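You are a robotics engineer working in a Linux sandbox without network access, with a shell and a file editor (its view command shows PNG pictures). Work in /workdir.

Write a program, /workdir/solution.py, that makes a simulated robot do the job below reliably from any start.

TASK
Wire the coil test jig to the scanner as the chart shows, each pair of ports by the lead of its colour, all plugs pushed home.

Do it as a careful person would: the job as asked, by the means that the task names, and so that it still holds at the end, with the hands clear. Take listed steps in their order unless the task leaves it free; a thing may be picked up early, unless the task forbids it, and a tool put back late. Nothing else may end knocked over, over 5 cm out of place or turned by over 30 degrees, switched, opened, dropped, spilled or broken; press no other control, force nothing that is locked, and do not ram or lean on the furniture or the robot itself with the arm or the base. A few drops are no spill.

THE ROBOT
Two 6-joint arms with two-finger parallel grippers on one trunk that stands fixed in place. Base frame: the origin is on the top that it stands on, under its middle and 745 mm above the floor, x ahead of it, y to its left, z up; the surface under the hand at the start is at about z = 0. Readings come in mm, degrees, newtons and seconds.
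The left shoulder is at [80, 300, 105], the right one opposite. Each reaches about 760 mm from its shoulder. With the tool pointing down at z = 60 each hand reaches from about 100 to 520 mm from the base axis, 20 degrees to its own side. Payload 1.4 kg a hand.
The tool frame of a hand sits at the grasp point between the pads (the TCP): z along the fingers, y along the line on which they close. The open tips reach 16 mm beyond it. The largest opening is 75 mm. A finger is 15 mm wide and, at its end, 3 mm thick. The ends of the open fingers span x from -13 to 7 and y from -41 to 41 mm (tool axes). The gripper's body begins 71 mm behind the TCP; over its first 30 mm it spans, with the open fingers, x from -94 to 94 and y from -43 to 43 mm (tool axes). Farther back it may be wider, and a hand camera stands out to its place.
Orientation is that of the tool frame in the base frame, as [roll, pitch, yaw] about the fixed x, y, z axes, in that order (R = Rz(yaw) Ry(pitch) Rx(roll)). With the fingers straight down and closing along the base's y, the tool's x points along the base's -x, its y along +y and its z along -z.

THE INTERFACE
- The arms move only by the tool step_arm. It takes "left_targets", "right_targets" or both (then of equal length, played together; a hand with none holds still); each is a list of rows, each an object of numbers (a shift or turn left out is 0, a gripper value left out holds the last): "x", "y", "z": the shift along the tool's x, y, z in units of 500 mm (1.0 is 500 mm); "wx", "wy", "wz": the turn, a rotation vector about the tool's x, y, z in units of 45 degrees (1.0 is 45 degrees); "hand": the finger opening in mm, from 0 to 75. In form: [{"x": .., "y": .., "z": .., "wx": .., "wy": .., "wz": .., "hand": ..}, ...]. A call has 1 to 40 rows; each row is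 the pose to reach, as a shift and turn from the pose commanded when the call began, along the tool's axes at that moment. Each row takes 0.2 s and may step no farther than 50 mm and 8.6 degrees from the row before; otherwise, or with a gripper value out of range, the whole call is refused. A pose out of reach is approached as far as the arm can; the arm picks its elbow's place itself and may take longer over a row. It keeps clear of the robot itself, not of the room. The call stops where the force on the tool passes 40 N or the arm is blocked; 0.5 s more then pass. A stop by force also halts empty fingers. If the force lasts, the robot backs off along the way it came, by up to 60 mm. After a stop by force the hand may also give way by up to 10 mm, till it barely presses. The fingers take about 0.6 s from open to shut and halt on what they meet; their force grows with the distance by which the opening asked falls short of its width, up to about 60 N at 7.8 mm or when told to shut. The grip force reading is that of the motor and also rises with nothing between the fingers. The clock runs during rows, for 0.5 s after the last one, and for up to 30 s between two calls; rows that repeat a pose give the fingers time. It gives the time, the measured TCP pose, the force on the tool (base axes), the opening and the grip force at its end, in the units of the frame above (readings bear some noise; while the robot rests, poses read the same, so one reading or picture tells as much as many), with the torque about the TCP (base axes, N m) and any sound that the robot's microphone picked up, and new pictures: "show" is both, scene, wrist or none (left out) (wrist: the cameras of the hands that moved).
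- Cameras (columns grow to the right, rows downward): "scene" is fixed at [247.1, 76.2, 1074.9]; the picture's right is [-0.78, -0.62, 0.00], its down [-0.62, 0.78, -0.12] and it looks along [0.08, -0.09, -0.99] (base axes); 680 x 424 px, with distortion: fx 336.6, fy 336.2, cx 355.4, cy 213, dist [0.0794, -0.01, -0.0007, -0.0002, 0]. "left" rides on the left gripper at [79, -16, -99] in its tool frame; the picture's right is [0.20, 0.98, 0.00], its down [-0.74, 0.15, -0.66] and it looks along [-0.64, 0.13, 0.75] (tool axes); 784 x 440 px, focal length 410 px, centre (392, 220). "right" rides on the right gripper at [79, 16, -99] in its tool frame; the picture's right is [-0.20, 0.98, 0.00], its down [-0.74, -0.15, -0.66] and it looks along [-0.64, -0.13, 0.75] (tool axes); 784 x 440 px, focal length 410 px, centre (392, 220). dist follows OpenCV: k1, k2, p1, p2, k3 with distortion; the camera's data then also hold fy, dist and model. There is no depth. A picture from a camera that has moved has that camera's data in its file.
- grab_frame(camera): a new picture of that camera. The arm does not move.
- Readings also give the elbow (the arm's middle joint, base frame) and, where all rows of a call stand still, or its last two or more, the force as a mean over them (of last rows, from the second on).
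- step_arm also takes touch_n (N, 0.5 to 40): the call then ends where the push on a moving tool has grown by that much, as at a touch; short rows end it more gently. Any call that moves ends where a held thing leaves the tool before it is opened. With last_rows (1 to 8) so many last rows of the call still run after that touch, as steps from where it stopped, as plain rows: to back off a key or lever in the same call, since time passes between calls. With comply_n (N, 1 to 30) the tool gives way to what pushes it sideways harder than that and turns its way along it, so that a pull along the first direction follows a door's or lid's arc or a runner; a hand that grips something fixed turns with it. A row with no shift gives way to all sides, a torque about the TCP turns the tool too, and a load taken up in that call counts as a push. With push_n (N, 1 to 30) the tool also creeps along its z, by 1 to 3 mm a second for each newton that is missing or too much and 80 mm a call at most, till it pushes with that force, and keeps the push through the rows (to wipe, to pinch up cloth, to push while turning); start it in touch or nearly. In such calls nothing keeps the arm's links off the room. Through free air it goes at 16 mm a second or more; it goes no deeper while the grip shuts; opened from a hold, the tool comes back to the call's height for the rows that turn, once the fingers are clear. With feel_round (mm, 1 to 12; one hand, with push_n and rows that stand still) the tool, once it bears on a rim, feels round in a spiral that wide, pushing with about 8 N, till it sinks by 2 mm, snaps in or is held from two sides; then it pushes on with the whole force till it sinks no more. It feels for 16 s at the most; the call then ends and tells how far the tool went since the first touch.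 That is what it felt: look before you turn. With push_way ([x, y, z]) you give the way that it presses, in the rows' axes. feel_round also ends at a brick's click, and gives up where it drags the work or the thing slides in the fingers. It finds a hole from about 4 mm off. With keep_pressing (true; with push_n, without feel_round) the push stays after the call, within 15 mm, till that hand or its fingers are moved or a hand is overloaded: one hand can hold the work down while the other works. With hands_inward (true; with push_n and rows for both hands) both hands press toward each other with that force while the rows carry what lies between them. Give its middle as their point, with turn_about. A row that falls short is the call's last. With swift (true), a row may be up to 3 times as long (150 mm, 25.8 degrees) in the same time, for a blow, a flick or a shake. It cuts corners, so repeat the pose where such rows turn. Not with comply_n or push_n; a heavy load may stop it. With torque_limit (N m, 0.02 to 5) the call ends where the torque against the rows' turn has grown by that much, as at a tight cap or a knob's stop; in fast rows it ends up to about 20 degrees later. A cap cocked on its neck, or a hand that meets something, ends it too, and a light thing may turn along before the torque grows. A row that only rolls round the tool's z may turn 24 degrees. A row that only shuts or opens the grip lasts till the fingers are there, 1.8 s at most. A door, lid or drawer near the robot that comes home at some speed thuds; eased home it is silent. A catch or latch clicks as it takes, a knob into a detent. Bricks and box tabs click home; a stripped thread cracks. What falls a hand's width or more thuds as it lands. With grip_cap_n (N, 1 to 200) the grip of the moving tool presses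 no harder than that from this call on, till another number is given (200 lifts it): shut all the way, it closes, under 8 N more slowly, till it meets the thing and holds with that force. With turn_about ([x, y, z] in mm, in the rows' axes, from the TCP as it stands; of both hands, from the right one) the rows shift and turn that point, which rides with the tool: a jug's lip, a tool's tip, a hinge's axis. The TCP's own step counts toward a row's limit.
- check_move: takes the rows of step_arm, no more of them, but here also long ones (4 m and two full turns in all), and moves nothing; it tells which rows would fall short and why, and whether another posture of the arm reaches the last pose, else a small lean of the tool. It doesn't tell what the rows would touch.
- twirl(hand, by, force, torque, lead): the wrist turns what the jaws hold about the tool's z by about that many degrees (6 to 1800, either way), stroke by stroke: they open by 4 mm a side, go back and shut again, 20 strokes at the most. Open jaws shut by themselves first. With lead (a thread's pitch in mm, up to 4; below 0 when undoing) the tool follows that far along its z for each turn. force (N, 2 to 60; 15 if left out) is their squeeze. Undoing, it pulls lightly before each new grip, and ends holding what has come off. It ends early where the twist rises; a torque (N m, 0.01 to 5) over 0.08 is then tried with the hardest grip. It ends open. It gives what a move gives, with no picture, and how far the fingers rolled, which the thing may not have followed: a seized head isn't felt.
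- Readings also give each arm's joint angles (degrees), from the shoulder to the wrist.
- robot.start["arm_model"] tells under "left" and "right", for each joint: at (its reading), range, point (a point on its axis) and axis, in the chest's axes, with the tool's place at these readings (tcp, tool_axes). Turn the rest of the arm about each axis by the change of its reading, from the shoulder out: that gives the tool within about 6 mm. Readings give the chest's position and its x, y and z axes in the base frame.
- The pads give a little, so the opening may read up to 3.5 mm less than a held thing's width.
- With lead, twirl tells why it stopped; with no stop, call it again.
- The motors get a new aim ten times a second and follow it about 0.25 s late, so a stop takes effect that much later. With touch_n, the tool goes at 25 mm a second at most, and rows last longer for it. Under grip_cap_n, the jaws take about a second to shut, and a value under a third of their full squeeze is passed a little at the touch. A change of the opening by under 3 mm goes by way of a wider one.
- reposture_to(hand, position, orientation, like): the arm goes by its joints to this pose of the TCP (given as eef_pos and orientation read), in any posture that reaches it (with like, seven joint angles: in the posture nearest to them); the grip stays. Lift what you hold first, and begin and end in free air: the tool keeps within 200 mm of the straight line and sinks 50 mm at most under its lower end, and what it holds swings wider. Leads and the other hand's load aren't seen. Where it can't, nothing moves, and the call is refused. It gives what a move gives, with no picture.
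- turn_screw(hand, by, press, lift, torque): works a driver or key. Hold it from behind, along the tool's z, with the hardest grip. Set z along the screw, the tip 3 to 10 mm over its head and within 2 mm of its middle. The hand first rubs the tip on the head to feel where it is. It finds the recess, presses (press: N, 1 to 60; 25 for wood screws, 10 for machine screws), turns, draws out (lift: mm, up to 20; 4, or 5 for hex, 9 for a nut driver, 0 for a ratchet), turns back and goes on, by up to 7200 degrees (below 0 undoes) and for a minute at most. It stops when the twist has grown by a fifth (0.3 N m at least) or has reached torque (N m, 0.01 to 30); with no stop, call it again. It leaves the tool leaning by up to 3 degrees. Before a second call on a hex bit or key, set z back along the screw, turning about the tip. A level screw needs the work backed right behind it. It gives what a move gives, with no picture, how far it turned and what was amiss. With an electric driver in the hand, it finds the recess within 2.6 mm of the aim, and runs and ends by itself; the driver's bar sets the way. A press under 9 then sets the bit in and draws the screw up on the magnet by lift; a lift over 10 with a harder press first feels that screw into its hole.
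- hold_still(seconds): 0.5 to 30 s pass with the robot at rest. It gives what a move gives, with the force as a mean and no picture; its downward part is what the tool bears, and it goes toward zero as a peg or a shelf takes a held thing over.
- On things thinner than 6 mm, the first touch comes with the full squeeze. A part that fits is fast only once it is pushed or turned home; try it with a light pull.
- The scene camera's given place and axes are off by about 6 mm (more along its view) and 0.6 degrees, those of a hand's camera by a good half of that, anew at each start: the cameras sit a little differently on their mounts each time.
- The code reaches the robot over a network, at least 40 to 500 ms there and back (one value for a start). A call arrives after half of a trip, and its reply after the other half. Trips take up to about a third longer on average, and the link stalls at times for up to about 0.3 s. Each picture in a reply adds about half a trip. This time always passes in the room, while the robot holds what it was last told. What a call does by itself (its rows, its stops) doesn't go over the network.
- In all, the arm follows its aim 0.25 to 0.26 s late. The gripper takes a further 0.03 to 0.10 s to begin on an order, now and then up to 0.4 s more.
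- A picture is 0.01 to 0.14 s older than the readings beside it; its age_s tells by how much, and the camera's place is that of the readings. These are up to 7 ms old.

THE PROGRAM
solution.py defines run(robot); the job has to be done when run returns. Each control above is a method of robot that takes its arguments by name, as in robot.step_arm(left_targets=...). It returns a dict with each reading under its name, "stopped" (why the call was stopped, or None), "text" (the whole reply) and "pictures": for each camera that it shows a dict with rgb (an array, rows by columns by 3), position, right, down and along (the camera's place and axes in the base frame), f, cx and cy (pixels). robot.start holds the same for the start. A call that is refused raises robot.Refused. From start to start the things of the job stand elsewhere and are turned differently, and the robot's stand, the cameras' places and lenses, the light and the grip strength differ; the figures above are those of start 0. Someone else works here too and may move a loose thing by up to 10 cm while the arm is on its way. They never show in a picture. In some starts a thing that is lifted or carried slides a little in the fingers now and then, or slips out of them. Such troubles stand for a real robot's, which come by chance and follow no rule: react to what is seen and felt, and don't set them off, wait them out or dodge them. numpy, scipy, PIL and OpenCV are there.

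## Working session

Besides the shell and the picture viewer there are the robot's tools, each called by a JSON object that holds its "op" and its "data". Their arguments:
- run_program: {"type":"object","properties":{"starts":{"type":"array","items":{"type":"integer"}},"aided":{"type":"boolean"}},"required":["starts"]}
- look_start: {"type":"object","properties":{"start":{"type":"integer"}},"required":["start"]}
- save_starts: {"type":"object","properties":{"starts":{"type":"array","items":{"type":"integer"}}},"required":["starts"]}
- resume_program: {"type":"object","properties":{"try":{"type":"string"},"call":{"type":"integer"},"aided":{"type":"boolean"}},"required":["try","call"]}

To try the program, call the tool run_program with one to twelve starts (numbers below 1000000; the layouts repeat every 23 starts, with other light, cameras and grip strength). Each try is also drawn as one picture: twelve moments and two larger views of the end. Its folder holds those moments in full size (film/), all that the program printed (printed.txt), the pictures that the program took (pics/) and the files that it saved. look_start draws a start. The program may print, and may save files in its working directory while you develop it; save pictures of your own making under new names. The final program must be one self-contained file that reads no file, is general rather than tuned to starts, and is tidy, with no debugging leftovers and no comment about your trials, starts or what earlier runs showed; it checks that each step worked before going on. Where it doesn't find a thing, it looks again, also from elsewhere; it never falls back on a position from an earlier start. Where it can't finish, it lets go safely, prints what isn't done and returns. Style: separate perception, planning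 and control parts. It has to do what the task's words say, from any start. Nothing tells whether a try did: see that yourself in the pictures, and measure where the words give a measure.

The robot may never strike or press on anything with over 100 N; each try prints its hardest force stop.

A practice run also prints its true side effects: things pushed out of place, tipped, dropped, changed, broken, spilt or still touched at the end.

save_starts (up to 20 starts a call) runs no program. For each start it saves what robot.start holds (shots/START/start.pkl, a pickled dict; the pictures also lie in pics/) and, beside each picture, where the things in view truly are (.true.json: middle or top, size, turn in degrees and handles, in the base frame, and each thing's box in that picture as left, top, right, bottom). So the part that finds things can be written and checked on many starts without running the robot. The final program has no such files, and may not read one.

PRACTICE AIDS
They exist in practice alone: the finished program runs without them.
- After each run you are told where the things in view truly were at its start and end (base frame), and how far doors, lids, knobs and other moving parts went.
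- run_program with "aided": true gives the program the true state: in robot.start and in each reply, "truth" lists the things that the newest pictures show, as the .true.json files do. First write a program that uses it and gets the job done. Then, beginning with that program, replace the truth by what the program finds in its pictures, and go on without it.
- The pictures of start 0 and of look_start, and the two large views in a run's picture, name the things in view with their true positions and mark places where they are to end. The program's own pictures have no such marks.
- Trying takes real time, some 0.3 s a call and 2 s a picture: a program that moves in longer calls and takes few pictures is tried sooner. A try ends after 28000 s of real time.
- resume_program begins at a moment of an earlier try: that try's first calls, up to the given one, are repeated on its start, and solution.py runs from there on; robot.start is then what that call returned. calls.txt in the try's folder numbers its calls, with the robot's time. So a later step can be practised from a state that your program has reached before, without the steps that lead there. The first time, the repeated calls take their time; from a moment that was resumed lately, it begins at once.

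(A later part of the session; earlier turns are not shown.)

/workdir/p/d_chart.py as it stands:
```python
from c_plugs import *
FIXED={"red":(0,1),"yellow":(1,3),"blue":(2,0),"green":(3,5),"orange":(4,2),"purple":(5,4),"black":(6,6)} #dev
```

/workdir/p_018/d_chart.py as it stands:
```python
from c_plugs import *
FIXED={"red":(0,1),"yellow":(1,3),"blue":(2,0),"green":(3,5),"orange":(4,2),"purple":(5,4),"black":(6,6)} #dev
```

```bash
cd /workdir; cat p/e_scene.py p/f_plan.py
```

```text
from d_chart import *


# ---------------------------------------------------------------------------------------------
# Perception: what is known of the table
# ---------------------------------------------------------------------------------------------

def patch_of(along, across):
    return np.array([[x, y, 0.0] for x in along for y in across])


CABLE_LINE = patch_of(np.arange(-10, 11, 2), [0])
CABLE_ROOM = patch_of(np.arange(-10, 11, 2), [-14, -11, -8, -6, 6, 8, 11, 14])


class Scene:
    """The boxes, the plugs that are seated, the plugs that lie loose and where cables cover the table."""

    MAP_CORNER, MAP_CELL, MAP_SIZE = np.array([0.0, -500.0, 2.0]), 2.0, (280, 500)

    def __init__(self):
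        self.panels, self.wiring = {}, {}
        self.seated, self.phantoms = set(), []
        self.loose = {colour: [] for colour in COLOURS}
        self.cables = {colour: np.full(self.MAP_SIZE[::-1], 0.1, np.float32) for colour in COLOURS}

    def open_ends(self, colour):
        return [box for box in BOX_HEIGHT if (colour, box) not in self.seated]

    def home(self, colour, box):
        """The pose of a plug that is pushed home in the port that the chart gives it."""
        return self.panels[box].pose @ Pose(PORTS[self.wiring[colour][box]] - [BARREL_HALF, 0, 0])

    def free_table(self, points):
        """Which points lie within the work area and clear of the boxes and the robot's feet."""
        x, y, _ = points.T
        free = (x > 20) & (x < 540) & (np.abs(y) < 480) & (np.hypot(x, y) > 52) & ((x > 102) | (np.abs(y) < 190))
        for panel in self.panels.values():
            depth, across, _ = panel.pose.inv()(points).T
            free &= (depth < -2) | (np.abs(across) > BOX_HALF_WIDTH + 2)
        return free

    def plugs_in(self, view, colour, masks):
        """The loose plugs of a colour that a view shows."""
        seated = [self.home(colour, box) for box in BOX_HEIGHT if (colour, box) in self.seated]
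        boxes = [panel.corners() for panel in self.panels.values()] if colour == "black" else []

        def allowed(points):
            rays = points - view.camera.p
            rays /= np.linalg.norm(rays, axis=1, keepdims=True)
            off_seated = [np.linalg.norm(np.cross(rays, plug.p - view.camera.p), axis=1) > 24 for plug in seated]
            return np.all([self.free_table(points), *off_seated], axis=0)

        found = find_plugs(view, masks[colour], view.unhidden(boxes), allowed)
        return [(plug, score) for plug, score in found if score > 0.55 and allowed(plug.p[None])[0]]

    def map_cables(self, view, masks):
        """Enters what a view shows of the table, as far as it shows it sharply, into the maps of the cables."""
        flat = lambda image: view.sheet(image, self.MAP_CORNER, [self.MAP_CELL, 0, 0], [0, self.MAP_CELL, 0], self.MAP_SIZE)
        rows, columns = np.mgrid[:self.MAP_SIZE[1], :self.MAP_SIZE[0]] * self.MAP_CELL
        away = np.hypot(columns + self.MAP_CORNER[0] - view.camera.p[0], rows + self.MAP_CORNER[1] - view.camera.p[1])
        shown = (flat(view.unhidden()) > 0.99) & (away < 2.1 * view.camera.p[2])
        for colour, mask in masks.items():
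            self.cables[colour][shown] = flat(mask if colour != "black" else mask ** 3)[shown]

    def cable_spots(self, colour, near, reach):
        """Places within reach of a point where a lead's cable lies clear of all else, as scored poses along it."""
        rows, columns = np.nonzero(self.cables[colour] > 0.6)
        spots = self.MAP_CORNER + self.MAP_CELL * np.c_[columns, rows, 0 * rows]
        spots = spots[(np.linalg.norm(spots - near, axis=1) < reach) & self.free_table(spots)][:3000]
        if not len(spots):
            return []
        headings = np.arange(0, 180, 12)
        laid = lambda patch: (spots[:, None, None] + patch @ turn(np.outer(-headings, UP))).reshape(len(spots), -1, 3)
        cells = (laid(CABLE_LINE)[..., :2] - self.MAP_CORNER[:2]) / self.MAP_CELL
        along = sample(self.cables[colour], cells).reshape(len(spots), len(headings), -1).mean(axis=2)
        best = along.argmax(axis=1)
        poses = [Pose.level(*spot, headings[k]) for spot, k in zip(spots, best)]
        scores = along.max(axis=1) - 4 * self.cover(np.array([pose(CABLE_ROOM) for pose in poses]))
        return [(pose, score) for pose, score in zip(poses, scores) if score > 0.3]

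    def cover(self, points, but=None):
        """How much of some places on the table is covered by leads, from 0 to 1."""
        cells = (points[..., :2] - self.MAP_CORNER[:2]) / self.MAP_CELL
        return sample(np.max([cables for colour, cables in self.cables.items() if colour != but], axis=0), cells).mean(axis=-1)

    def survey(self, views, afresh=True):
        """Brings the loose plugs and the cables up to date."""
        found = {colour: [] if afresh else self.loose[colour] for colour in COLOURS}
        for view in views:
            masks = colour_masks(view)
            self.map_cables(view, masks)
            for colour in self.wiring:
                if self.open_ends(colour):
                    plugs = self.plugs_in(view, colour, masks)
                    found[colour] += [(plug, score - np.linalg.norm(plug.p - view.camera.p) / 5000) for plug, score in plugs]
        for colour, plugs in found.items():
            phantoms = [place for other, place in self.phantoms if other == colour]
            real = [item for item in plugs if all(np.linalg.norm(item[0].p - place) > 15 for place in phantoms)]
            self.loose[colour] = distinct(real, 11)[:len(self.open_ends(colour))]
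from e_scene import *


# ---------------------------------------------------------------------------------------------
# Planning
# ---------------------------------------------------------------------------------------------

GRIP_TILT, PORT_TILT = 44.5, 42.0
"""With these tilts the camera clears the table at the pick and the gripper clears the boxes at the ports."""
GRIP_OPENING = 24.0
TRAVEL_HEIGHT = 72.0
POLE_CLEARANCE = 80.0


def grip_pose(tilt=GRIP_TILT, roll=0.0, reverse=False, slide=0.0):
    """The tool's pose in the frame of a plug that lies on the table, with the fingertips just on the table."""
    R = tool_axes(180 * reverse, tilt, roll)
    tips = finger_corners(GRIP_OPENING - 4, 1)[0] @ R.T, finger_corners(GRIP_OPENING - 4, -1)[0] @ R.T
    lowest = np.min(tips, axis=(0, 1))[2]
    middle = R @ (TOE if tilt > 25 else TOE - [5, 0, 0])
    height = max(middle[2] - lowest, 0) - BARREL_RADIUS
    along = slide - 7.5 * (tilt >= PORT_TILT)
    return Pose(np.array([along, -height * np.tan(np.radians(roll)) * (-1) ** reverse, height]) - middle, R)


def gripper_points(hand):
    """Points on the outside of the gripper and its camera, in the tool frame."""
    fingers = [finger_corners(GRIP_OPENING, side) for side in (1, -1)]
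    fingers = [np.linspace(finger[:-1], finger[1:], 3, endpoint=False).reshape(-1, 3) for finger in fingers]
    body = [[47 * np.cos(a) - 45, 47 * np.sin(a), z] for a in np.radians(range(0, 360, 30)) for z in (-71, -100, -135, -180)]
    camera = list(itertools.product((74, 104), np.array([-16, 16]) - 16 * SIDE[hand], (-130, -100)))
    return np.vstack([*fingers, body, camera])


class Planner:
    """Poses and ways for one arm that are within its reach and clear of the things round it."""

    def __init__(self, arm, scene):
        self.arm, self.scene = arm, scene
        self.points = gripper_points(arm.hand)

    def twist(self, tool):
        """The bearing of the wrist from the shoulder, and about how far the hand is turned from it."""
        bearing = heading_of(tool([-45, 0, -165]) - self.arm.model.chain.points[0])
        return bearing, wrap(heading_of(tool.R[:, 1]) - 90 - bearing)

    def reach(self, tool, seed=None, margin=3.0):
        """Joint angles for a pose of the tool, or None."""
        if seed is None:
            bearing, twist = np.multiply(self.twist(tool), SIDE[self.arm.hand])
            seed = np.array([-bearing, 20, 90, 40, 90, np.clip(twist, -100, 100)])
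        q = self.arm.model.joints(tool, seed)
        if self.arm.model.chain.margin(q) < margin:
            return None
        elbow, wrist = self.arm.model.chain.frames(q)[2][2:4]
        return q if np.linalg.norm(np.linspace(elbow, wrist, 12)[:, :2], axis=1).min() > POLE_CLEARANCE + 2 * margin else None

    def clearance(self, tool, held=None):
        """The least distance of the gripper, and of a plug in it, from boxes, seated plugs and the robot."""
        points = tool(self.points if held is None else np.vstack([self.points, held([[PIN_END, 0, 0], [0, 0, 0]])]))
        x, y, z = points.T
        gaps = [np.hypot(x, y) - np.where(z < 90, 50, 35), np.hypot(x - 60, np.abs(y) - 300) - 60 + np.maximum(z - 150, 0)]
        for panel in self.scene.panels.values():
            low, high = panel.pose.inv()(panel.corners())[[0, -1]]
            beyond = np.abs(panel.pose.inv()(points) - (low + high) / 2) - (high - low) / 2
            gaps.append(np.linalg.norm(np.maximum(beyond, 0), axis=1) + np.minimum(beyond.max(axis=1), 0))
        for end in self.scene.seated:
            local = self.scene.home(*end).inv()(points)
            local[:, 0] -= np.clip(local[:, 0], CONE_END - 10, BARREL_HALF)
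            gaps.append(np.linalg.norm(local, axis=1) - BARREL_RADIUS)
        gaps.append(290 + SIDE[self.arm.hand] * y)
        return np.min(gaps)

    def fits(self, tool, clear, rise=40.0):
        """Whether the tool can come down to a pose from above, that far clear of things."""
        poses = [tool.shifted(UP * height) for height in (0, rise / 2, rise)]
        if min(self.clearance(pose) for pose in poses) < clear:
            return False
        q = self.reach(tool)
        return q is not None and self.reach(poses[-1], q) is not None

    def line(self, q, goal, length=12.0):
        """Joint angles along a straight line from a posture to a pose of the tool, or None."""
        way = [q]
        for pose in self.arm.model.tool(q).steps_to(goal, length, 5.0):
            way.append(self.reach(pose, way[-1], margin=1.5))
            if way[-1] is None:
                return None
        return way[1:]

    def raised(self, q):
        """The way straight up from a posture to the height at which the hand travels."""
        tool = self.arm.model.tool(q)
        rise = TRAVEL_HEIGHT - tool(self.points)[:, 2].min()
        for share, back in ((1, 0), (1, 20), (0.7, 0), (0.7, 30), (0.4, 0)) if rise > 3 else ():
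            goal = tool.shifted(UP * rise * share - back * unit(tool.R[:, 2] * [1, 1, 0] + 1e-6))
            way = self.line(q, goal, 25.0)
            if way and self.clearance(goal) > min(self.clearance(tool), 10) - 3:
                return way
        return []

    def paced(self, corners):
        """A way through postures, the first left out, in steps as long as a row may be, but shorter at its ends."""
        tools = [self.arm.model.tool(q) for q in corners]
        sizes = [max(np.linalg.norm(b.p - a.p) / 38, np.linalg.norm(turn_vector(a.R.T @ b.R)) / 7.4, 1e-6) for a, b in zip(tools, tools[1:])]
        marks = np.cumsum([0, *np.maximum(sizes, np.abs(np.diff(corners, axis=0)).max(axis=1) / 8)])
        stops = [*np.linspace(0.5, marks[-1] - 0.4, int(marks[-1] + 1.1)), marks[-1]] if marks[-1] > 1 else [marks[-1]]
        return list(np.transpose([np.interp(stops, marks, angles) for angles in np.transpose(corners)]))

    def route(self, goal, held=None):
        """Joint angles along a way to a pose: up, across and down."""
        end = self.reach(goal, margin=1.5)
        if end is None:
            raise Trouble("a pose is out of reach")
        up, down = [self.arm.q] + self.raised(self.arm.q), self.raised(end)[::-1] + [end]
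        ends = [self.arm.model.tool(q) for q in (up[-1], down[0])]
        floor = min(TRAVEL_HEIGHT, *(tool(self.points)[:, 2].min() for tool in ends)) - 10
        needed = min(15, *(self.clearance(tool, held) - 2 for tool in ends))
        ways = []
        for dx, dz in ((0, 0), (0, 25), (-40, 15), (40, 15), (-80, 25), (80, 25), (0, 60), (-60, 60), (-130, 40), (130, 40)):
            between = [up[-1] + share * (down[0] - up[-1]) for share in (0.15, 0.5, 0.85)]
            between = [self.reach(self.arm.model.tool(q).shifted([dx, 0, dz]), q, margin=1.5) for q in between]
            if all(q is not None for q in between):
                way = self.paced([up[-1], *between, down[0]])
                tools = [self.arm.model.tool(q) for q in way]
                spare = min(min(self.clearance(tool, held) - needed, tool(self.points)[:, 2].min() - floor) for tool in tools)
                ways.append((spare, way))
                if spare >= 0:
                    break
        spare, way = max(ways, key=lambda item: item[0], default=(-np.inf, None))
        if spare < -10:
            raise Trouble("there is no clear way")
        return up[1:] + way + down[1:]

    def look_pose(self, point, heading):
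        """A pose from which the camera looks steeply down on a point, facing a heading if it can."""
        for swing in (0, -25, 25, -50, 50, -80, 80, -120, 120, 180):
            for tilt, back, height in ((10, 30, 88), (22, 50, 88), (22, 85, 100)):
                R = tool_axes(heading + swing, tilt)
                tool = Pose(point * [1, 1, 0] + turn(UP * (heading + swing)) @ [-back, 0, height], R)
                if self.clearance(tool) > 18 and self.reach(tool) is not None:
                    return tool
        return None

    def can_insert(self, colour, box):
        tool = self.scene.home(colour, box) @ Pose((12, 0, 0)) @ PORT_GRIP
        return self.reach(tool, margin=4.0) is not None and self.reach(tool.shifted(UP * 35)) is not None


FINGER_ROOM = patch_of(np.arange(-7, 8, 2), [-15, -13, -11, 11, 13, 15])
BARREL_TOP = patch_of(np.arange(-16, 17, 2), [-3, 0, 3])
PIN_ROOM = patch_of(np.arange(16, 37, 2), [-3, 0, 3])
STAGE_ROOM = patch_of(np.arange(-30, 31, 4), np.arange(-20, 21, 4))
USUAL_GRIP, PORT_GRIP = grip_pose(), grip_pose(PORT_TILT)
BARREL_GRIPS = [grip_pose(tilt, roll, reverse) for roll in (0, 18, -18) for reverse in (False, True) for tilt in (GRIP_TILT, 20, 0)]
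CABLE_GRIPS = [grip_pose(tilt, 0, reverse) for tilt in (0, 20, 38) for reverse in (False, True)]


Step = collections.namedtuple("Step", "hand colour plug grip box stage by_cable", defaults=(None, None, False))
"""What to do with a loose plug: plug it into a box, or lay it at a stage, which is a better place.
A plug that is taken by its cable is reckoned to lie in line with the gripped piece."""


def best_slide(scene, plug):
    """Where along a plug the fingers meet the fewest cables, and how covered that place is."""
    slides = np.array([0, -2.0, 2.0])
    covers = scene.cover(plug(FINGER_ROOM + np.outer(slides - 6, [1, 0, 0])[:, None]))
    best = np.argmin(covers + 0.03 * np.abs(slides))
    return slides[best], covers[best]


def crowding(scene, colour, plug):
    """How much other things lie over and beside a plug; from 1 on, the fingers cannot take it alone."""
    return max(scene.cover(plug(BARREL_TOP)[None], but=colour)[0] / 0.07, best_slide(scene, plug)[1] / 0.3)


def stages(scene, colour, plug):
    """Places to lay a plug down, each with a cost that is low where the table is clear and the way is short."""
    poses = [Pose.level(x, y, BARREL_RADIUS, heading) for x in range(200, 361, 20) for y in range(-240, 241, 20)
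             for heading in (0, -15, 15, -30, 30, -50, 50, -75, 75, -100, 100)]
    for box in set(BOX_HEIGHT) - set(scene.open_ends(colour)):
        tail = scene.home(colour, box)([CONE_END, 0, 0])
        poses = [pose for pose in poses if np.linalg.norm(pose([CONE_END - 30, 0, 0]) - tail) < 350]
    places = np.array([pose(STAGE_ROOM) for pose in poses])
    costs = 10 * scene.cover(places, but=colour) + 3 * scene.cover(places)
    return poses, costs + [np.linalg.norm(pose.p - plug.p) / 1000 + abs(wrap(pose.heading - plug.heading)) / 150 for pose in poses]


class Strategy:
    """Chooses the next step, and learns from the steps that did not work."""

    def __init__(self, planners, scene):
        self.planners, self.scene = planners, scene
        self.failed = []

    def failures_at(self, colour, plug):
        return sum(step.colour == colour and np.linalg.norm(place - plug.p) < 30 for step, place in self.failed)

    def ranked_plugs(self):
        """The loose plugs: leads that are begun first, then those that lie free and near the boxes.
        The black lead comes late, since its cable does not show against the fingers."""
        def cost(colour, plug, score):
            begun = len(self.scene.open_ends(colour)) == 1
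            setbacks = sum(step.colour == colour for step, _ in self.failed) / 3 + self.failures_at(colour, plug) / 2
            return (min(crowding(self.scene, colour, plug), 1.2) - plug.p[0] / 150 - 3.5 * begun - 4 * min(score, 0.75)
                    + 1.5 * (colour == "black") + setbacks)

        plugs = [(colour, plug, score) for colour, found in self.scene.loose.items() for plug, score in found]
        return [item[:2] for item in sorted(plugs, key=lambda item: cost(*item))]

    def hands_for(self, plug):
        return sorted(HANDS, key=lambda hand: SIDE[hand] * (plug.heading - plug.p[1] / 4))

    def inserters(self, colour):
        """Which hand is to plug a lead into which box: the pairs within reach that have not failed more than others."""
        pairs = [(hand, box) for hand in HANDS for box in self.scene.open_ends(colour) if self.planners[hand].can_insert(colour, box)]
        counts = [sum((step.hand, step.box, step.colour) == (*pair, colour) for step, _ in self.failed) for pair in pairs]
        return [pair for pair, count in zip(pairs, counts) if count <= min(counts) + 1]

    def direct(self, colour, plug):
        """A step in which one arm picks a plug up and plugs it in, or None."""
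        grip = grip_pose(slide=best_slide(self.scene, plug)[0])
        for hand in self.hands_for(plug):
            boxes = [box for inserter, box in self.inserters(colour) if inserter == hand]
            if boxes and self.planners[hand].fits(plug @ grip, 4.0):
                return Step(hand, colour, plug, grip, box=max(boxes, key=lambda box: SIDE[hand] * self.scene.home(colour, box).p[1]))
        return None

    def move(self, colour, holds, by_cable=False):
        """A step that lays a plug where it can be picked up for a port, or else for a further move; or None.
        Holds are the plug's pose and a grip on it, best first."""
        steps = (Step(hand, colour, plug, grip, by_cable=by_cable) for plug, grip in holds for hand in self.hands_for(plug)
                 if self.planners[hand].fits(plug @ grip, 4.0))
        steps = list(itertools.islice(steps, 3))
        for takers in [self.planners[hand] for hand in dict(self.inserters(colour))], self.planners.values():
            for step in steps if takers else ():
                giver = self.planners[step.hand]
                poses, costs = stages(self.scene, colour, step.plug)
                spare = lambda planner, tool: 115 - abs(planner.twist(tool)[1])
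                giving = np.array([spare(giver, pose @ step.grip) * (np.linalg.norm(pose.p - step.plug.p) > 50 * by_cable) for pose in poses])
                taking = np.array([max(spare(taker, pose @ USUAL_GRIP) for taker in takers) for pose in poses])
                order = np.argsort(costs + np.maximum(70 - taking, 0) / 25)
                for stage in [poses[k] for k in order if giving[k] > 0 and taking[k] > 10][:150]:
                    if giver.fits(stage @ step.grip, 15.0) and any(taker.fits(stage @ USUAL_GRIP, 15.0) for taker in takers):
                        return step._replace(stage=stage)
        return None

    def by_barrel(self, colour, plug):
        return self.direct(colour, plug) or self.move(colour, [(plug, grip) for grip in BARREL_GRIPS])

    def by_cable(self, colour, plug):
        """A step that draws a plug out by a clear piece of its cable, or None."""
        spots = []
        for spot, score in self.scene.cable_spots(colour, plug([CONE_END, 0, 0]), 150):
            back, aside, _ = -plug.inv()(spot.p)
            bearing = heading_of(plug([CONE_END - 0.3 * (back + CONE_END), 0, 0]) - spot.p)
            spot = spot @ Pose.level(0, 0, 0, 180 * (abs(wrap(spot.heading - bearing)) > 90))
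            astray = abs(wrap(spot.heading - bearing)) / 60 + abs(aside) / (10 + max(back, 0) / 2) + 2 * (back < 33)
            spots.append((spot, score - astray - np.hypot(back, aside) / 120))
        holds = []
        for spot, _ in distinct(sorted(spots, key=lambda item: -item[1])[:400], 8)[:6]:
            length = np.linalg.norm(spot.p - plug.p)
            trailing = Pose.level(*spot([length, 0, 0])[:2], BARREL_RADIUS, spot.heading)
            holds += [(trailing, Pose((-length, 0, 0)) @ grip) for grip in CABLE_GRIPS]
        return self.move(colour, holds, by_cable=True)

    def plan(self, colour, plug):
        """The step for a loose plug, or None. One that is hemmed in is drawn out; after a failure the other way is tried."""
        hemmed_in = (crowding(self.scene, colour, plug) > 1) != (self.failures_at(colour, plug) % 2 == 1)
        first, second = (self.by_cable, self.by_barrel) if hemmed_in else (self.by_barrel, self.by_cable)
        return first(colour, plug) or second(colour, plug)
```

```bash
cd /workdir; cat p/g_control.py p/i_job.py
```

```text
from f_plan import *


# ---------------------------------------------------------------------------------------------
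# Control: the arms
# ---------------------------------------------------------------------------------------------

def read_pose(reply, hand):
    return Pose(reply[hand + "_eef_pos"], Rotation.from_euler("xyz", reply[hand + "_orientation"], degrees=True).as_matrix())


class Arm:
    """One arm. Its joints are soft and stick, so each is aimed beyond its goal by a lead that is learnt as it moves."""

    STIFFNESS = np.radians([80, 80, 80, 10, 10, 10]) * 1000
    """N mm for each degree by which a joint is held off its aim."""
    SCATTER = np.array([0.12, 0.28, 0.33, 0.25, 0.2, 0.2])
    """Degrees by which a joint that slips and sticks misses its goal."""

    def __init__(self, robot, hand):
        self.robot, self.hand = robot, hand
        start, picture = robot.start, robot.start["pictures"][hand]
        camera = Pose(picture["position"], Rotation.from_matrix(np.transpose([picture["right"], picture["down"], picture["along"]])).as_matrix())
        self.model = ArmModel(Chain(start["arm_model"][hand], np.array(start["chest position"])), read_pose(start, hand).inv() @ camera)
        self.leads = np.array([[-1], [1]]) * [0.38, 1.05, 1.05, 1.0, 0.78, 0.62]
        self.going, self.heard = np.zeros(6), ""
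        self.note(start)
        self.command = self.reading

    def note(self, reply):
        self.reading = read_pose(reply, self.hand)
        rough = np.array(reply[self.hand + "_joint angles"])[self.model.chain.used]
        exact = self.model.chain.inverse(self.reading, rough)
        self.q = rough if exact is None else exact
        self.opening = reply[self.hand + "_grip_width"]
        self.force = np.array(reply[self.hand + "_contact_force"]); self.torque = np.array(reply[self.hand + "_torque"]) #dev
        self.heard += str(reply.get("heard") or "")
        self.clock = reply["clock"] #dev
        self.picture = (reply.get("pictures") or {}).get(self.hand)

    @property
    def tool(self):
        return self.model.tool(self.q)

    def view(self):
        """The picture that came with the last move, or else a new one."""
        return View(self.picture or self.robot.grab_frame(camera=self.hand)["pictures"][self.hand], self.model, self.q, self.opening)

    def take_up(self):
        """Makes the place where the arm has come to a stop the one from which it is commanded."""
        self.command = self.reading
        angles = Rotation.from_matrix(self.reading.R).as_euler("xyz", degrees=True)
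        with contextlib.suppress(self.robot.Refused):
            self.note(self.robot.reposture_to(hand=self.hand, position=self.reading.p.tolist(), orientation=angles.tolist()))

    def lead(self, motion):
        """By how much the aims have to lie beyond the joints' goals for a motion; joints that stay are held midway."""
        return self.leads.mean(axis=0) + np.clip(motion / 0.06, -1, 1) * (self.leads[1] - self.leads[0]) / 2

    def aims_for(self, way):
        aims = [goal + self.lead(goal - before) for before, goal in zip([self.q] + way, way)]
        return aims + [aims[-1], aims[-1], way[-1] + self.lead(np.zeros(6))]

    def learn(self, before, goal):
        """Corrects the leads from where the joints came to rest after a free move from before to goal."""
        motion = goal - before
        for joint in np.nonzero(np.abs(motion) > 0.3)[0]:
            self.leads[int(motion[joint] > 0), joint] += 0.25 * np.clip(goal[joint] - self.q[joint], -0.6, 0.6)

    def poses_for(self, aims):
        """The commanded poses, one for each row, that go through some aims."""
        poses = [self.command]
        for aim in aims:
            poses += poses[-1].steps_to(self.model.chain.forward(aim), 48, 8.5)
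        return poses[1:]

    def rows_for(self, poses, opening):
        rows = []
        for pose in poses:
            step = self.command.inv() @ pose
            rows.append(dict(zip(("x", "y", "z", "wx", "wy", "wz"), np.r_[step.p / 500, turn_vector(step.R) / 45].tolist())))
            if opening is not None:
                rows[-1]["hand"] = float(opening)
        self.command = poses[-1]
        return rows

    def send(self, aims, opening=None, look=False):
        play({self: aims}, opening, look)

    def follow(self, way, opening=None, look=False, free=True):
        """Moves along a list of postures; free tells that it ends in free air."""
        before = ([self.q] + way)[-2]
        self.send(self.aims_for(way), opening, look)
        self.going = np.where(np.abs(way[-1] - before) > 0.06, np.sign(way[-1] - before), self.going)
        if free:
            self.learn(before, way[-1])

    def travel(self, way, opening=None, look=False, leg=np.inf):
        """Follows a way through free air in legs of some length; goes back by a leg if something holds the hand back."""
        places = np.array([self.model.tool(q).p for q in way])
        gone = np.cumsum(np.linalg.norm(np.diff([self.tool.p, *places], axis=0), axis=1))
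        count = max(int(np.ceil(gone[-1] / leg)), 1)
        ends = sorted({*np.searchsorted(gone, gone[-1] * np.arange(1, count) / count) + 1, len(way)})
        for first, last in zip([0] + ends, ends):
            start = self.q
            if last < len(way):
                self.send(self.aims_for(way[first:last])[:-3], opening)
            else:
                self.follow(way[first:], opening, look)
            lag = np.linalg.norm(self.tool.p - places[last - 1]) #dev
            if lag > 9: print("   lag", round(lag), last < len(way), flush=True) #dev
            if np.linalg.norm(self.tool.p - places[last - 1]) > 24:
                self.follow([start], free=False)
                raise Trouble("something holds the hand back")

    def grip(self, opening, bias=0.0):
        """Opens or shuts the fingers, with the joints held midway but for a bias."""
        self.send([self.q + self.lead(np.zeros(6)) + bias] * 4, opening)

    def correction(self, point, goal, weights=np.eye(3), turn_weight=0.5):
        """The posture that best brings a point of the tool to where it is at a goal pose. A joint that moves
        stops only roughly where it should, so only those move whose help is worth that."""
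        weigh = np.eye(6) * turn_weight
        weigh[:3, :3] = weights
        J = weigh @ self.model.chain.jacobian(self.q * self.model.gains + self.model.offsets, point) * self.model.gains
        miss = weigh @ np.r_[goal(point) - self.tool(point), turn_vector(goal.R @ self.tool.R.T)]
        options = []
        for moving in itertools.product((0, 1), repeat=6):
            motion = np.linalg.solve((J * moving).T @ (J * moving) + 0.05 * np.eye(6), (J * moving).T @ miss)
            scatter = (self.SCATTER * np.where(motion * self.going < 0, 1.4, 1) + np.maximum(1.5 * self.SCATTER - np.abs(motion), 0)) * moving
            options.append((np.sum((J @ motion - miss) ** 2) + np.sum((J * scatter) ** 2), motion))
        return self.q + min(options, key=lambda option: option[0])[1]

    def give(self, point, force):
        """By how much the joints yield when a point of the tool pushes with a force."""
        return np.degrees(self.model.chain.jacobian(self.q, point)[:3].T @ force) / self.STIFFNESS


def play(aims, opening=None, look=False):
    """Sends one or both arms through their lists of aims, so that they arrive together."""
    poses = {arm: arm.poses_for(way) for arm, way in aims.items()}
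    count = max(map(len, poses.values()))
    poses = {arm: [arm.command] * (count - len(way)) + way for arm, way in poses.items()}
    robot = next(iter(aims)).robot
    for first in range(0, count, 40):
        rows = {arm.hand + "_targets": arm.rows_for(way[first:first + 40], opening) for arm, way in poses.items()}
        try:
            reply = robot.step_arm(**rows, show="wrist" if look and first + 40 >= count else "none")
        except robot.Refused as refusal:
            reply = {**robot.hold_still(seconds=0.5), "stopped": refusal}
        short = "out of reach" in reply["text"]
        if short or reply["stopped"]: print("   !!", reply["stopped"], [(k, v) for k, v in reply.items() if "reach" in k]) #dev
        for arm in aims:
            arm.note(reply)
        astray = max(np.linalg.norm(arm.reading.p - arm.command.p) for arm in aims)
        for arm in aims if short or reply["stopped"] else ():
            arm.take_up()
        if reply["stopped"]:
            raise Trouble(f"a move was stopped: {reply['stopped']}")
        if short and astray > 12:
            raise FellShort("a move fell short")
from h_skills import *


# ---------------------------------------------------------------------------------------------
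# The job
# ---------------------------------------------------------------------------------------------

Look = collections.namedtuple("Look", "x y z heading tilt roll opening", defaults=(0, 0))
"""A pose of the left hand; the right hand takes its mirror image."""

REST = Look(280, 300, 155, -90, 5, opening=75)
CALIBRATION_LOOKS = [REST, Look(230, 200, 150, -60, 0, opening=75), Look(250, 200, 150, 0, 0), Look(290, 160, 190, 0, 35),
                     Look(280, 170, 170, -12, 24), Look(300, 300, 190, -35, 35), Look(320, 140, 160, 20, 35), Look(320, 190, 170, 0, 35, -25)]
MORE_PANEL_LOOKS = [Look(290, 160, 190, -15, 35), Look(260, 150, 170, 10, 24), Look(270, 220, 180, -28, 28), Look(270, 260, 180, 10, 28),
                    Look(240, 140, 170, -20, 22)]
TABLE_LOOKS = [REST._replace(opening=0), Look(330, 160, 140, -90, 0, opening=75), Look(200, 160, 140, -90, 0, opening=75),
               Look(250, 200, 150, 0, 0), Look(200, 130, 150, -20, 0, opening=75), Look(300, 300, 150, 20, 0, opening=75),
               Look(210, 300, 150, 40, 0, opening=75)]


class Job:
    def __init__(self, robot):
        self.scene = Scene()
        self.arms = [Arm(robot, hand) for hand in HANDS]
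        left, right = [Hand(arm, self.scene) for arm in self.arms]
        left.partner, right.partner = right, left
        self.hands = {"left": left, "right": right}
        self.planners = {name: hand.planner for name, hand in self.hands.items()}
        self.strategy = Strategy(self.planners, self.scene)

    def say(self, *a): max(self.hands.values(), key=lambda w: w.arm.clock).say(*a) #dev

    def aims_for(self, look, planner):
        arm, side = planner.arm, SIDE[planner.arm.hand]
        goal = Pose((look.x, side * look.y, look.z), tool_axes(side * look.heading, look.tilt, side * look.roll))
        goal = next((lower for lower in (goal.shifted(-UP * by) for by in range(0, 50, 8)) if planner.reach(lower) is not None), goal)
        there = np.linalg.norm(arm.tool.p - goal.p) < 12 and np.linalg.norm(turn_vector(goal.R.T @ arm.tool.R)) < 6
        return [arm.q + arm.lead(np.zeros(6))] * 3 if there else arm.aims_for(planner.route(goal))

    def look(self, look):
        """Brings both hands to a look and gives their views."""
        for _ in range(3):
            with contextlib.suppress(FellShort):
                play({planner.arm: self.aims_for(look, planner) for planner in self.planners.values()}, look.opening, look=True)
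                break
        return [arm.view() for arm in self.arms]

    def prepare(self):
        """Finds the boxes, calibrates the arms on them and reads the chart."""
        for arm in self.arms:
            arm.take_up()
        views = [view for look in CALIBRATION_LOOKS for view in self.look(look)]
        for look in MORE_PANEL_LOOKS + [None]:
            discover_panels(self.scene.panels, views[4:])
            if len(self.scene.panels) == 2 and calibrate(self.scene.panels, views):
                break
            if look is None:
                raise Trouble("the jig and the scanner were not both found")
            views += self.look(look)
        self.say("panels", [(n, p.pose.p.round(0), round(p.pose.heading, 1)) for n, p in self.scene.panels.items()], len(views)) #dev
        self.scene.wiring = {c: dict(jig=a, scanner=b) for c, (a, b) in FIXED.items()}

    def next_plug(self):
        """Looks over the table, from further places if need be, for a plug that something can be done with."""
        self.scene.survey(self.look(REST))
        for look in TABLE_LOOKS + [None]:
            begun = [colour for colour in self.scene.wiring if len(self.scene.open_ends(colour)) == 1]
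            self.say("loose", ' '.join(c[:3] + ''.join('(%d,%d,%d;%.2f)' % (*p.p[:2], p.heading, s) for p, s in f) for c, f in self.scene.loose.items() if f)) #dev
            if look is not TABLE_LOOKS[0] or all(self.scene.loose[colour] for colour in begun):
                for colour, plug in self.strategy.ranked_plugs():
                    step = self.strategy.plan(colour, plug)
                    if step:
                        return step.hand, colour, plug
                    self.say("no plan", colour, plug.p) #dev
            if look:
                self.scene.survey(self.look(look), afresh=False)
        return None

    def deal_with(self, name, colour, plug):
        """Has a hand look closely at a plug, then plugs it in or lays it at a better place."""
        step = Step(name, colour, plug, None)
        try:
            for looked in (False, True):
                plug = self.hands[name].inspect(colour, plug)
                step = self.strategy.plan(colour, plug) or step
                if step.hand == name or looked:
                    break
                self.hands[name].make_way(plug)
                name = step.hand
            self.say("step", step.hand, colour, plug.p, plug.heading, step.box, step.stage and (step.stage.p[:2], round(step.stage.heading)), "CABLE" * step.by_cable, "crowd", crowding(self.scene, colour, plug), step.grip and step.grip.p) #dev
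            self.carry_out(step)
        except NotThere:
            self.say("TROUBLE not there", colour, plug.p) #dev
            self.scene.phantoms.append((colour, plug.p))
        except Trouble as trouble:
            self.say("TROUBLE", trouble) #dev
            self.strategy.failed.append((step, plug.p))
            self.hands[step.hand].put_back()

    def carry_out(self, step):
        hand = self.hands[step.hand]
        if step.grip is None:
            raise Trouble("the plug cannot be gripped where it lies")
        hand.pick_by_cable(step) if step.by_cable else hand.pick(step)
        if step.box:
            Insertion(hand, step.box).run()
            self.say("SEATED", step.colour, step.box) #dev
            self.scene.seated.add((step.colour, step.box))
        else:
            hand.lay(step.stage @ hand.held.inv(), -60 if step.by_cable else 110)

    def wire(self):
        for _ in range(70):
            if len(self.scene.seated) == 2 * len(self.scene.wiring):
                break
            if max(a.clock for a in self.arms) > LIMIT: break #dev
            try:
                found = self.next_plug()
                if found:
                    self.deal_with(*found)
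                elif self.scene.phantoms:
                    self.scene.phantoms.clear()
                else:
                    break
            except Trouble as trouble:
                self.say("TROUBLE outer", trouble) #dev
        self.look(REST)


def run(robot):
    import sys; sys.path.insert(0, '/workdir/src'); from rec import Rec; robot = Rec(robot); out, sys.stdout = sys.stdout, open('dev.txt', 'w', buffering=1) #dev
    job = Job(robot)
    try:
        job.prepare()
        job.wire()
    except Trouble as trouble:
        print("Stopped:", trouble)
    sys.stdout = out; print('troubles', len(job.strategy.failed)) #dev
    print("seated", len(job.scene.seated))
LIMIT = 400 #dev
```

```bash
cd /workdir; cat p/h_skills.py
```

```text
from g_control import *


# ---------------------------------------------------------------------------------------------
# Control: what one arm does with a plug
# ---------------------------------------------------------------------------------------------

PIN_LENGTH = PIN_END - BARREL_HALF
PIN_TIP = np.array([PIN_END, 0.0, 0.0])


class Hand:
    """One arm with its camera. held is the pose, in the tool frame, of the plug that it holds."""

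    def __init__(self, arm, scene):
        self.arm, self.scene, self.planner = arm, scene, Planner(arm, scene)
        self.partner = self.held = self.colour = self.origin = self.width = None
        self.away = Pose((262, 392 * SIDE[arm.hand], 160), tool_axes(-68 * SIDE[arm.hand], 5))

    def say(self, *a): print(f"{self.arm.clock:7.1f} #{self.arm.robot.n - 1} {self.arm.hand[0]}", *[np.round(x, 1) if isinstance(x, (np.ndarray, float)) else x for x in a], flush=True) #dev

    def make_way(self, goal):
        """Gets out of the way if the other hand is to come near."""
        if np.linalg.norm(self.arm.tool.p - goal.p) < 340 and np.linalg.norm(self.arm.tool.p - self.away.p) > 25:
            self.arm.travel(self.planner.route(self.away))

    def go(self, goal, opening=None, look=False):
        """Goes to a pose by a clear way; a plug is carried in short legs, so that a snagged cable is felt in time."""
        leg = np.inf if self.held is None else 110
        self.partner.make_way(goal)
        try:
            self.arm.travel(self.planner.route(goal, self.held), opening, look, leg)
        except FellShort:
            self.partner.make_way(self.partner.arm.tool)
            self.arm.travel(self.planner.route(goal, self.held), opening, look, leg)

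    def slide(self, goal, look=False, free=True):
        way = self.planner.line(self.arm.q, goal)
        if way is None:
            raise Trouble("a straight move is out of reach")
        if free:
            self.arm.travel(way, look=look)
        else:
            self.arm.follow(way, look=look, free=False)

    def servo(self, point, goal, free=True, look=True, **weights):
        """A short move that brings a point of the tool to where it is at a goal pose."""
        if np.linalg.norm(goal(point) - self.arm.tool(point)) > 22:
            self.slide(goal, look, free)
        else:
            self.arm.follow([self.arm.correction(point, goal, **weights)], look=look, free=free)

    def rise(self, by, look=False):
        """Lifts the hand by a shift, or by as much of it as the arm can."""
        ways = (self.planner.line(self.arm.q, self.arm.tool.shifted(share * np.asarray(by))) for share in (1, 0.6, 0.3))
        self.arm.follow(next(filter(None, ways), [self.arm.q]), look=look)

    def inspect(self, colour, plug):
        """The exact pose of a loose plug, from a look steeply down on it."""
        pose = self.planner.look_pose(plug.p, plug.heading)
        if pose is None:
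            return plug
        self.go(pose, 40, look=True)
        view = self.arm.view()
        masks = colour_masks(view)
        self.scene.map_cables(view, masks)
        found = self.scene.plugs_in(view, colour, masks)
        self.say("inspect", [(p.p.round(0).tolist(), round(p.heading), round(float(s), 2)) for p, s in found]) #dev
        if not found:
            raise NotThere("the plug is not where it was seen")
        return max(found, key=lambda item: item[1] - np.linalg.norm(item[0].p - plug.p) / 60)[0]

    def come_round(self, plug, grip):
        """Lowers the open fingers round a plug under the camera's watch; gives the plug's pose as last seen."""
        self.go((plug @ grip).shifted(UP * 25), GRIP_OPENING, look=True)
        reach = 8
        for tries_left in range(7, -1, -1):
            view = self.arm.view()
            seen, share = track_plug(view, colour_masks(view)[self.colour], plug, reach)
            moved = plug.inv()(seen.p) #dev
            if share > 0.3:
                plug, reach = Pose.level(*seen.p, seen.heading), 4
            elif reach > 4:
                raise Trouble("the plug is not under the fingers")
            along, across, height = plug.inv()(self.arm.tool(TOE)) - grip(TOE)
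            self.say("track", moved, "share", round(share, 2), "miss", np.array([along, across, height])) #dev
            in_line = abs(along) < 3.5 and abs(across) < 4
            if in_line and height < (3.2 if tries_left > 4 else 5.5):
                return plug
            down = height < 15 and (in_line or height > 6) and abs(across) < 5
            self.servo(TOE, (plug @ grip).shifted(UP * (0.5 if down else 11)), free=not down)
        raise Trouble("the fingers do not get round the plug")

    def close_on(self, held, widths):
        """Shuts the fingers, with their tips bearing lightly on the table, on a thing of a width between two bounds."""
        lower = self.arm.correction(TOE, self.arm.tool.shifted(-UP * 6)) - self.arm.q
        self.arm.grip(0, bias=0.25 * lower + 0.6 * (self.arm.lead(lower) - self.arm.lead(0 * lower)))
        self.say("gripped", self.arm.opening) #dev
        if not widths[0] < self.arm.opening < widths[1]:
            self.let_go()
            raise Trouble("the fingers did not close on the one thing alone")
        self.held, self.origin, self.width = held, self.arm.tool, self.arm.opening

    def pick(self, step):
        """Takes a plug by its barrel and lifts it, out from under any cable that lies over its pin."""
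        self.colour = step.colour
        plug = self.come_round(step.plug, step.grip)
        held = self.arm.tool.inv() @ plug
        pitch = turn_vector(step.grip.R @ held.R)[1]
        self.close_on(Pose(held.p * [1, 0, 1], step.grip.R.T @ turn([0, pitch, 0])) @ Pose((-1.5, 0, 0)), (9.5, 12.5))
        back = self.arm.tool.shifted(plug.R @ [-30, 0, 8])
        if self.scene.cover(plug(PIN_ROOM)[None], but=self.colour)[0] > 0.08 and self.planner.fits(back, 4.0):
            self.say("draw back") #dev
            self.slide(back)
        self.rise(UP * 35, look=True)
        self.check_hold(self.arm.view())

    def pick_by_cable(self, step):
        self.colour, tool = step.colour, step.plug @ step.grip
        self.go(tool.shifted(UP * 25), 19)
        self.servo(TOE, tool.shifted(UP * 10), look=False)
        self.slide(tool.shifted(-UP * 2), free=False)
        self.close_on(step.grip.inv(), (0.8, 5.5))
        self.rise(UP * 25, look=True)
        self.check_hold(self.arm.view(), measure=False)

    def check_hold(self, view=None, measure=True):
        """Makes sure that the plug is still held, and nothing else with it; notes how it sits if a view shows that well."""
        if self.arm.opening < 0.6 * self.width:
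            self.held = None
            raise Trouble("the plug slipped out of the fingers")
        if view:
            masks = colour_masks(view)
            if fingers_fouled(view, masks, self.colour):
                raise Trouble("another cable is caught in the fingers")
            held, share = held_plug(view, masks[self.colour], self.held) if measure else (None, 0)
            if measure: self.say("  held", (self.held.inv() @ held)(PIN_TIP) - PIN_TIP, turn_vector(self.held.R.T @ held.R), "share", round(share, 2), "w", self.arm.opening, "foul", int(view.foul)) #dev
            if share > 0.33:
                self.held = held

    def let_go(self, opening=GRIP_OPENING):
        self.arm.grip(opening)
        self.held = None
        self.rise(UP * 30)

    def lay(self, tool, run=0):
        """Lays the held plug on the table, with the tool at a pose. It is drawn there lengthwise,
        by up to a run, so that its cable does not swing it round."""
        starts = [tool @ self.held @ Pose((-run * share, 0, 20)) @ self.held.inv() for share in (1, 0.75, 0.5, 0.25, 0)]
        self.go(next((pose for pose in starts if self.planner.fits(pose, 10.0)), starts[-1]))
        self.check_hold()
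        if run:
            self.slide(tool.shifted(UP * 15))
        self.slide(tool.shifted(UP * 1.5), free=False)
        self.let_go(30)

    def put_back(self):
        """Lays what the hand holds where it came from, or failing that lets go of it low over the table."""
        if self.held is not None:
            with contextlib.suppress(Trouble):
                self.lay(self.origin)
        if self.held is not None:
            lows = (self.arm.tool.shifted(UP * (height - self.arm.tool(TOE)[2])) for height in (8, 25, 45))
            with contextlib.suppress(Trouble):
                self.slide(next((low for low in lows if self.planner.clearance(low, self.held) > 4), self.arm.tool), free=False)
            self.let_go(30)


class Aim:
    """Where a port's hole may truly be, seen from where the pictures put it, given the tries that missed it."""

    OFFSETS = np.array(list(itertools.product(np.arange(-6, 6.1, 0.5), repeat=2)))
    CATCH = 1.7

    def __init__(self):
        self.odds = (1 + np.sum((self.OFFSETS / [1.3, 2.0]) ** 2, axis=1) / 4) ** -3

    def catches(self, offsets):
        return 1 / (1 + (np.linalg.norm(np.atleast_2d(offsets)[:, None] - self.OFFSETS, axis=2) / self.CATCH) ** 6)

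    def best(self):
        return self.OFFSETS[np.argmax(self.catches(self.OFFSETS) @ self.odds)]

    def missed(self, offsets):
        self.odds *= 1 - 0.9 * self.catches(offsets).max(axis=0)


class Insertion:
    """Plugs the plug that a hand holds into its port of a box."""

    NOSE_DOWN = 1.5
    """A held plug's outline makes it seem to point lower than it does, by about this angle."""

    def __init__(self, hand, box):
        self.hand, self.arm, self.box, self.panel = hand, hand.arm, box, hand.scene.panels[box]
        self.aim, self.drift, self.face_depth = Aim(), np.zeros(2), 1.0

    @property
    def port(self):
        return self.hand.scene.home(self.hand.colour, self.box) @ Pose((BARREL_HALF, 0, 0))

    def tip(self):
        """The pin's tip: its depth in the port and its offset from the port's middle."""
        return self.port.inv()(self.arm.tool(self.hand.held(PIN_TIP)))

    def pose(self, depth, offset=(0, 0), R=None):
        return Pose.placing(self.hand.held(PIN_TIP), self.port([depth, *offset]), self.in_line() if R is None else R)

    def in_line(self):
        """The tool's axes that put the pin as well in line with the port as the box leaves room for."""
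        lean = turn_vector(self.hand.held.R.T @ PORT_GRIP.R.T) + [0, self.NOSE_DOWN, 0]
        for most in np.arange(12, -7, -1.5):
            R = self.port.R @ turn(np.clip(lean, [-4, -7, -4], [4, most, 4])) @ PORT_GRIP.R
            if self.hand.planner.clearance(self.pose(PIN_LENGTH, R=R)) > 2:
                break
        if abs(lean[1] - np.clip(lean[1], -7, most)) > 4:
            raise Trouble("the plug sits askew in the fingers")
        return R

    def face_port(self):
        """Carries the plug to where the camera shows the panel, and finds that again."""
        poses = [self.pose(-gap, (0, rise)) for gap, rise in ((95, 28), (70, 28), (45, 20), (70, 50))]
        for pose in [pose for pose in poses if self.hand.planner.reach(pose) is not None]:
            self.hand.go(pose, look=True)
            view = self.arm.view()
            self.hand.check_hold(view)
            before = self.panel.pose #dev
            if self.panel.locate(view, widely=True):
                self.hand.say("panel", before.inv()(self.panel.pose.p), turn_vector(before.R.T @ self.panel.pose.R)) #dev
                return
        raise Trouble(f"the {self.box} is not in sight")

    def line_up(self, gaps, offset):
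        """Brings the pin's tip close before its port, by gaps that get smaller."""
        for gap in gaps:
            self.hand.servo(self.hand.held(PIN_TIP), self.pose(-gap, offset + [0, 3 * (gap > 20)]),
                            weights=np.diag([0.5, 1, 1]) @ self.port.R.T, turn_weight=1.5 if gap > 10 else 0.7)
            view = self.arm.view()
            self.hand.check_hold(view if gap > 10 else None)
            found = self.panel.locate(view, widely=gap > 10)
            if not found and gap > 20:
                raise Trouble(f"the {self.box} is not in sight")
            tip = self.tip()
            self.hand.say("line", gap, "tip", tip, "lean", turn_vector(self.arm.tool.R @ self.in_line().T), "found" if found else "NOT FOUND") #dev
            if tip[0] > -8 and np.linalg.norm(tip[1:] - offset) < 1.8:
                break

    def press(self, depth, offset, force, R, leans=()):
        """Aims the pin at a depth and presses with a further force, by way of some leans; gives where the tip gets to."""
        def posture(at, lean=(0, 0)):
            q = self.hand.planner.reach(self.pose(at, offset, turn(self.port.R @ [0, *lean]) @ R), self.arm.q, margin=0.0)
            if q is None:
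                raise Trouble("the port is out of reach")
            return q

        beyond = self.arm.lead(posture(depth + 2) - posture(depth)) + self.arm.give(self.hand.held(PIN_TIP), force * self.port.R[:, 0])
        self.arm.send([posture(depth, lean) + beyond for lean in [*leans, (0, 0)]])
        self.hand.say("  push", depth, force, len(leans), self.tip(), "F", self.arm.force, "lean", turn_vector(self.arm.tool.R @ self.in_line().T), self.arm.opening, self.arm.heard) #dev
        self.hand.check_hold()
        return self.tip()

    def enters(self, offset):
        """Feels whether the pin goes into the hole, steering it toward an offset on the way."""
        R, path = self.arm.tool.R, []
        for depth, force in ((-1.5, 0), (1, 0), (3.5, 0), (6.5, 1.5), (9.5, 3), (12, 4)):
            for _ in range(3 if depth < 2 else 1):
                path.append(self.press(depth, offset + self.drift, force, R))
                miss = path[-1][1:] - offset
                self.drift = np.clip(self.drift - 0.6 * miss * (np.abs(miss) > 1) * (depth < 5), -6, 6)
                if np.linalg.norm(miss) < 2.2:
                    break
            if path[-1][0] > self.face_depth + 6.5:
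                return True
            if depth - path[-1][0] > 7:
                break
        self.face_depth = max(min(self.face_depth, path[-1][0] - 1.5), -4)
        self.aim.missed([tip[1:] for tip in path if tip[0] > path[-1][0] - 1.5])
        return False

    def snaps_home(self):
        """Pushes a pin that has entered on, rocking it where it sticks, until it is heard to snap in."""
        start = tip = self.tip()
        R, force, stalls = self.in_line(), 4.0, 0
        self.arm.heard = ""
        while stalls < 6 and tip[0] < start[0] + 17:
            leans = [(1.5 + stalls / 2) * np.array([np.cos(a), np.sin(a)]) for a in np.radians(range(0, 361, 60))] if stalls > 1 else []
            before, tip = tip, self.press(tip[0] + 3, start[1:], force, R, leans)
            if "snap" in self.arm.heard:
                return True
            stalls += tip[0] - before[0] < 1.3
            force = min(force + (2.5 if force < 7 or tip[0] - before[0] < 1.3 else 0), 13)
        self.aim.missed([start[1:]])
        return False

    def draw_out(self, gap):
        """Takes the pin straight back to a gap before the panel."""
        self.arm.send([self.arm.q + self.arm.lead(np.zeros(6))])
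        depth = self.tip()[0]
        if depth > -gap + 5:
            self.hand.slide(self.arm.tool.shifted(self.port.R[:, 0] * (-gap - depth)), free=False)

    def goes_home(self):
        gaps, pushes = (32, 15, 5, 5), 0
        for _ in range(9):
            offset = self.aim.best()
            self.line_up(gaps, offset)
            entered = self.enters(offset)
            if entered and self.snaps_home():
                return True
            self.hand.say("MISSED", offset, entered) #dev
            pushes += entered
            if pushes > 2:
                break
            if entered:
                self.draw_out(14)
            gaps = (13, 5, 5)
        return False

    def run(self):
        """Ends with the plug home and let go, or else raises Trouble with the plug clear of the port."""
        self.face_port()
        self.arm.heard = ""
        try:
            home = self.goes_home()
        except Trouble as trouble:
            self.hand.say("in port:", trouble) #dev
            home = "snap" in self.arm.heard and self.tip()[0] > PIN_LENGTH - 8
        if not home:
            self.draw_out(25) if self.hand.held is not None else self.hand.let_go()
            raise Trouble("the plug does not go home")
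        self.arm.grip(20)
        self.hand.held = None
        self.hand.rise(self.port.R @ [-10, 0, 28])
```

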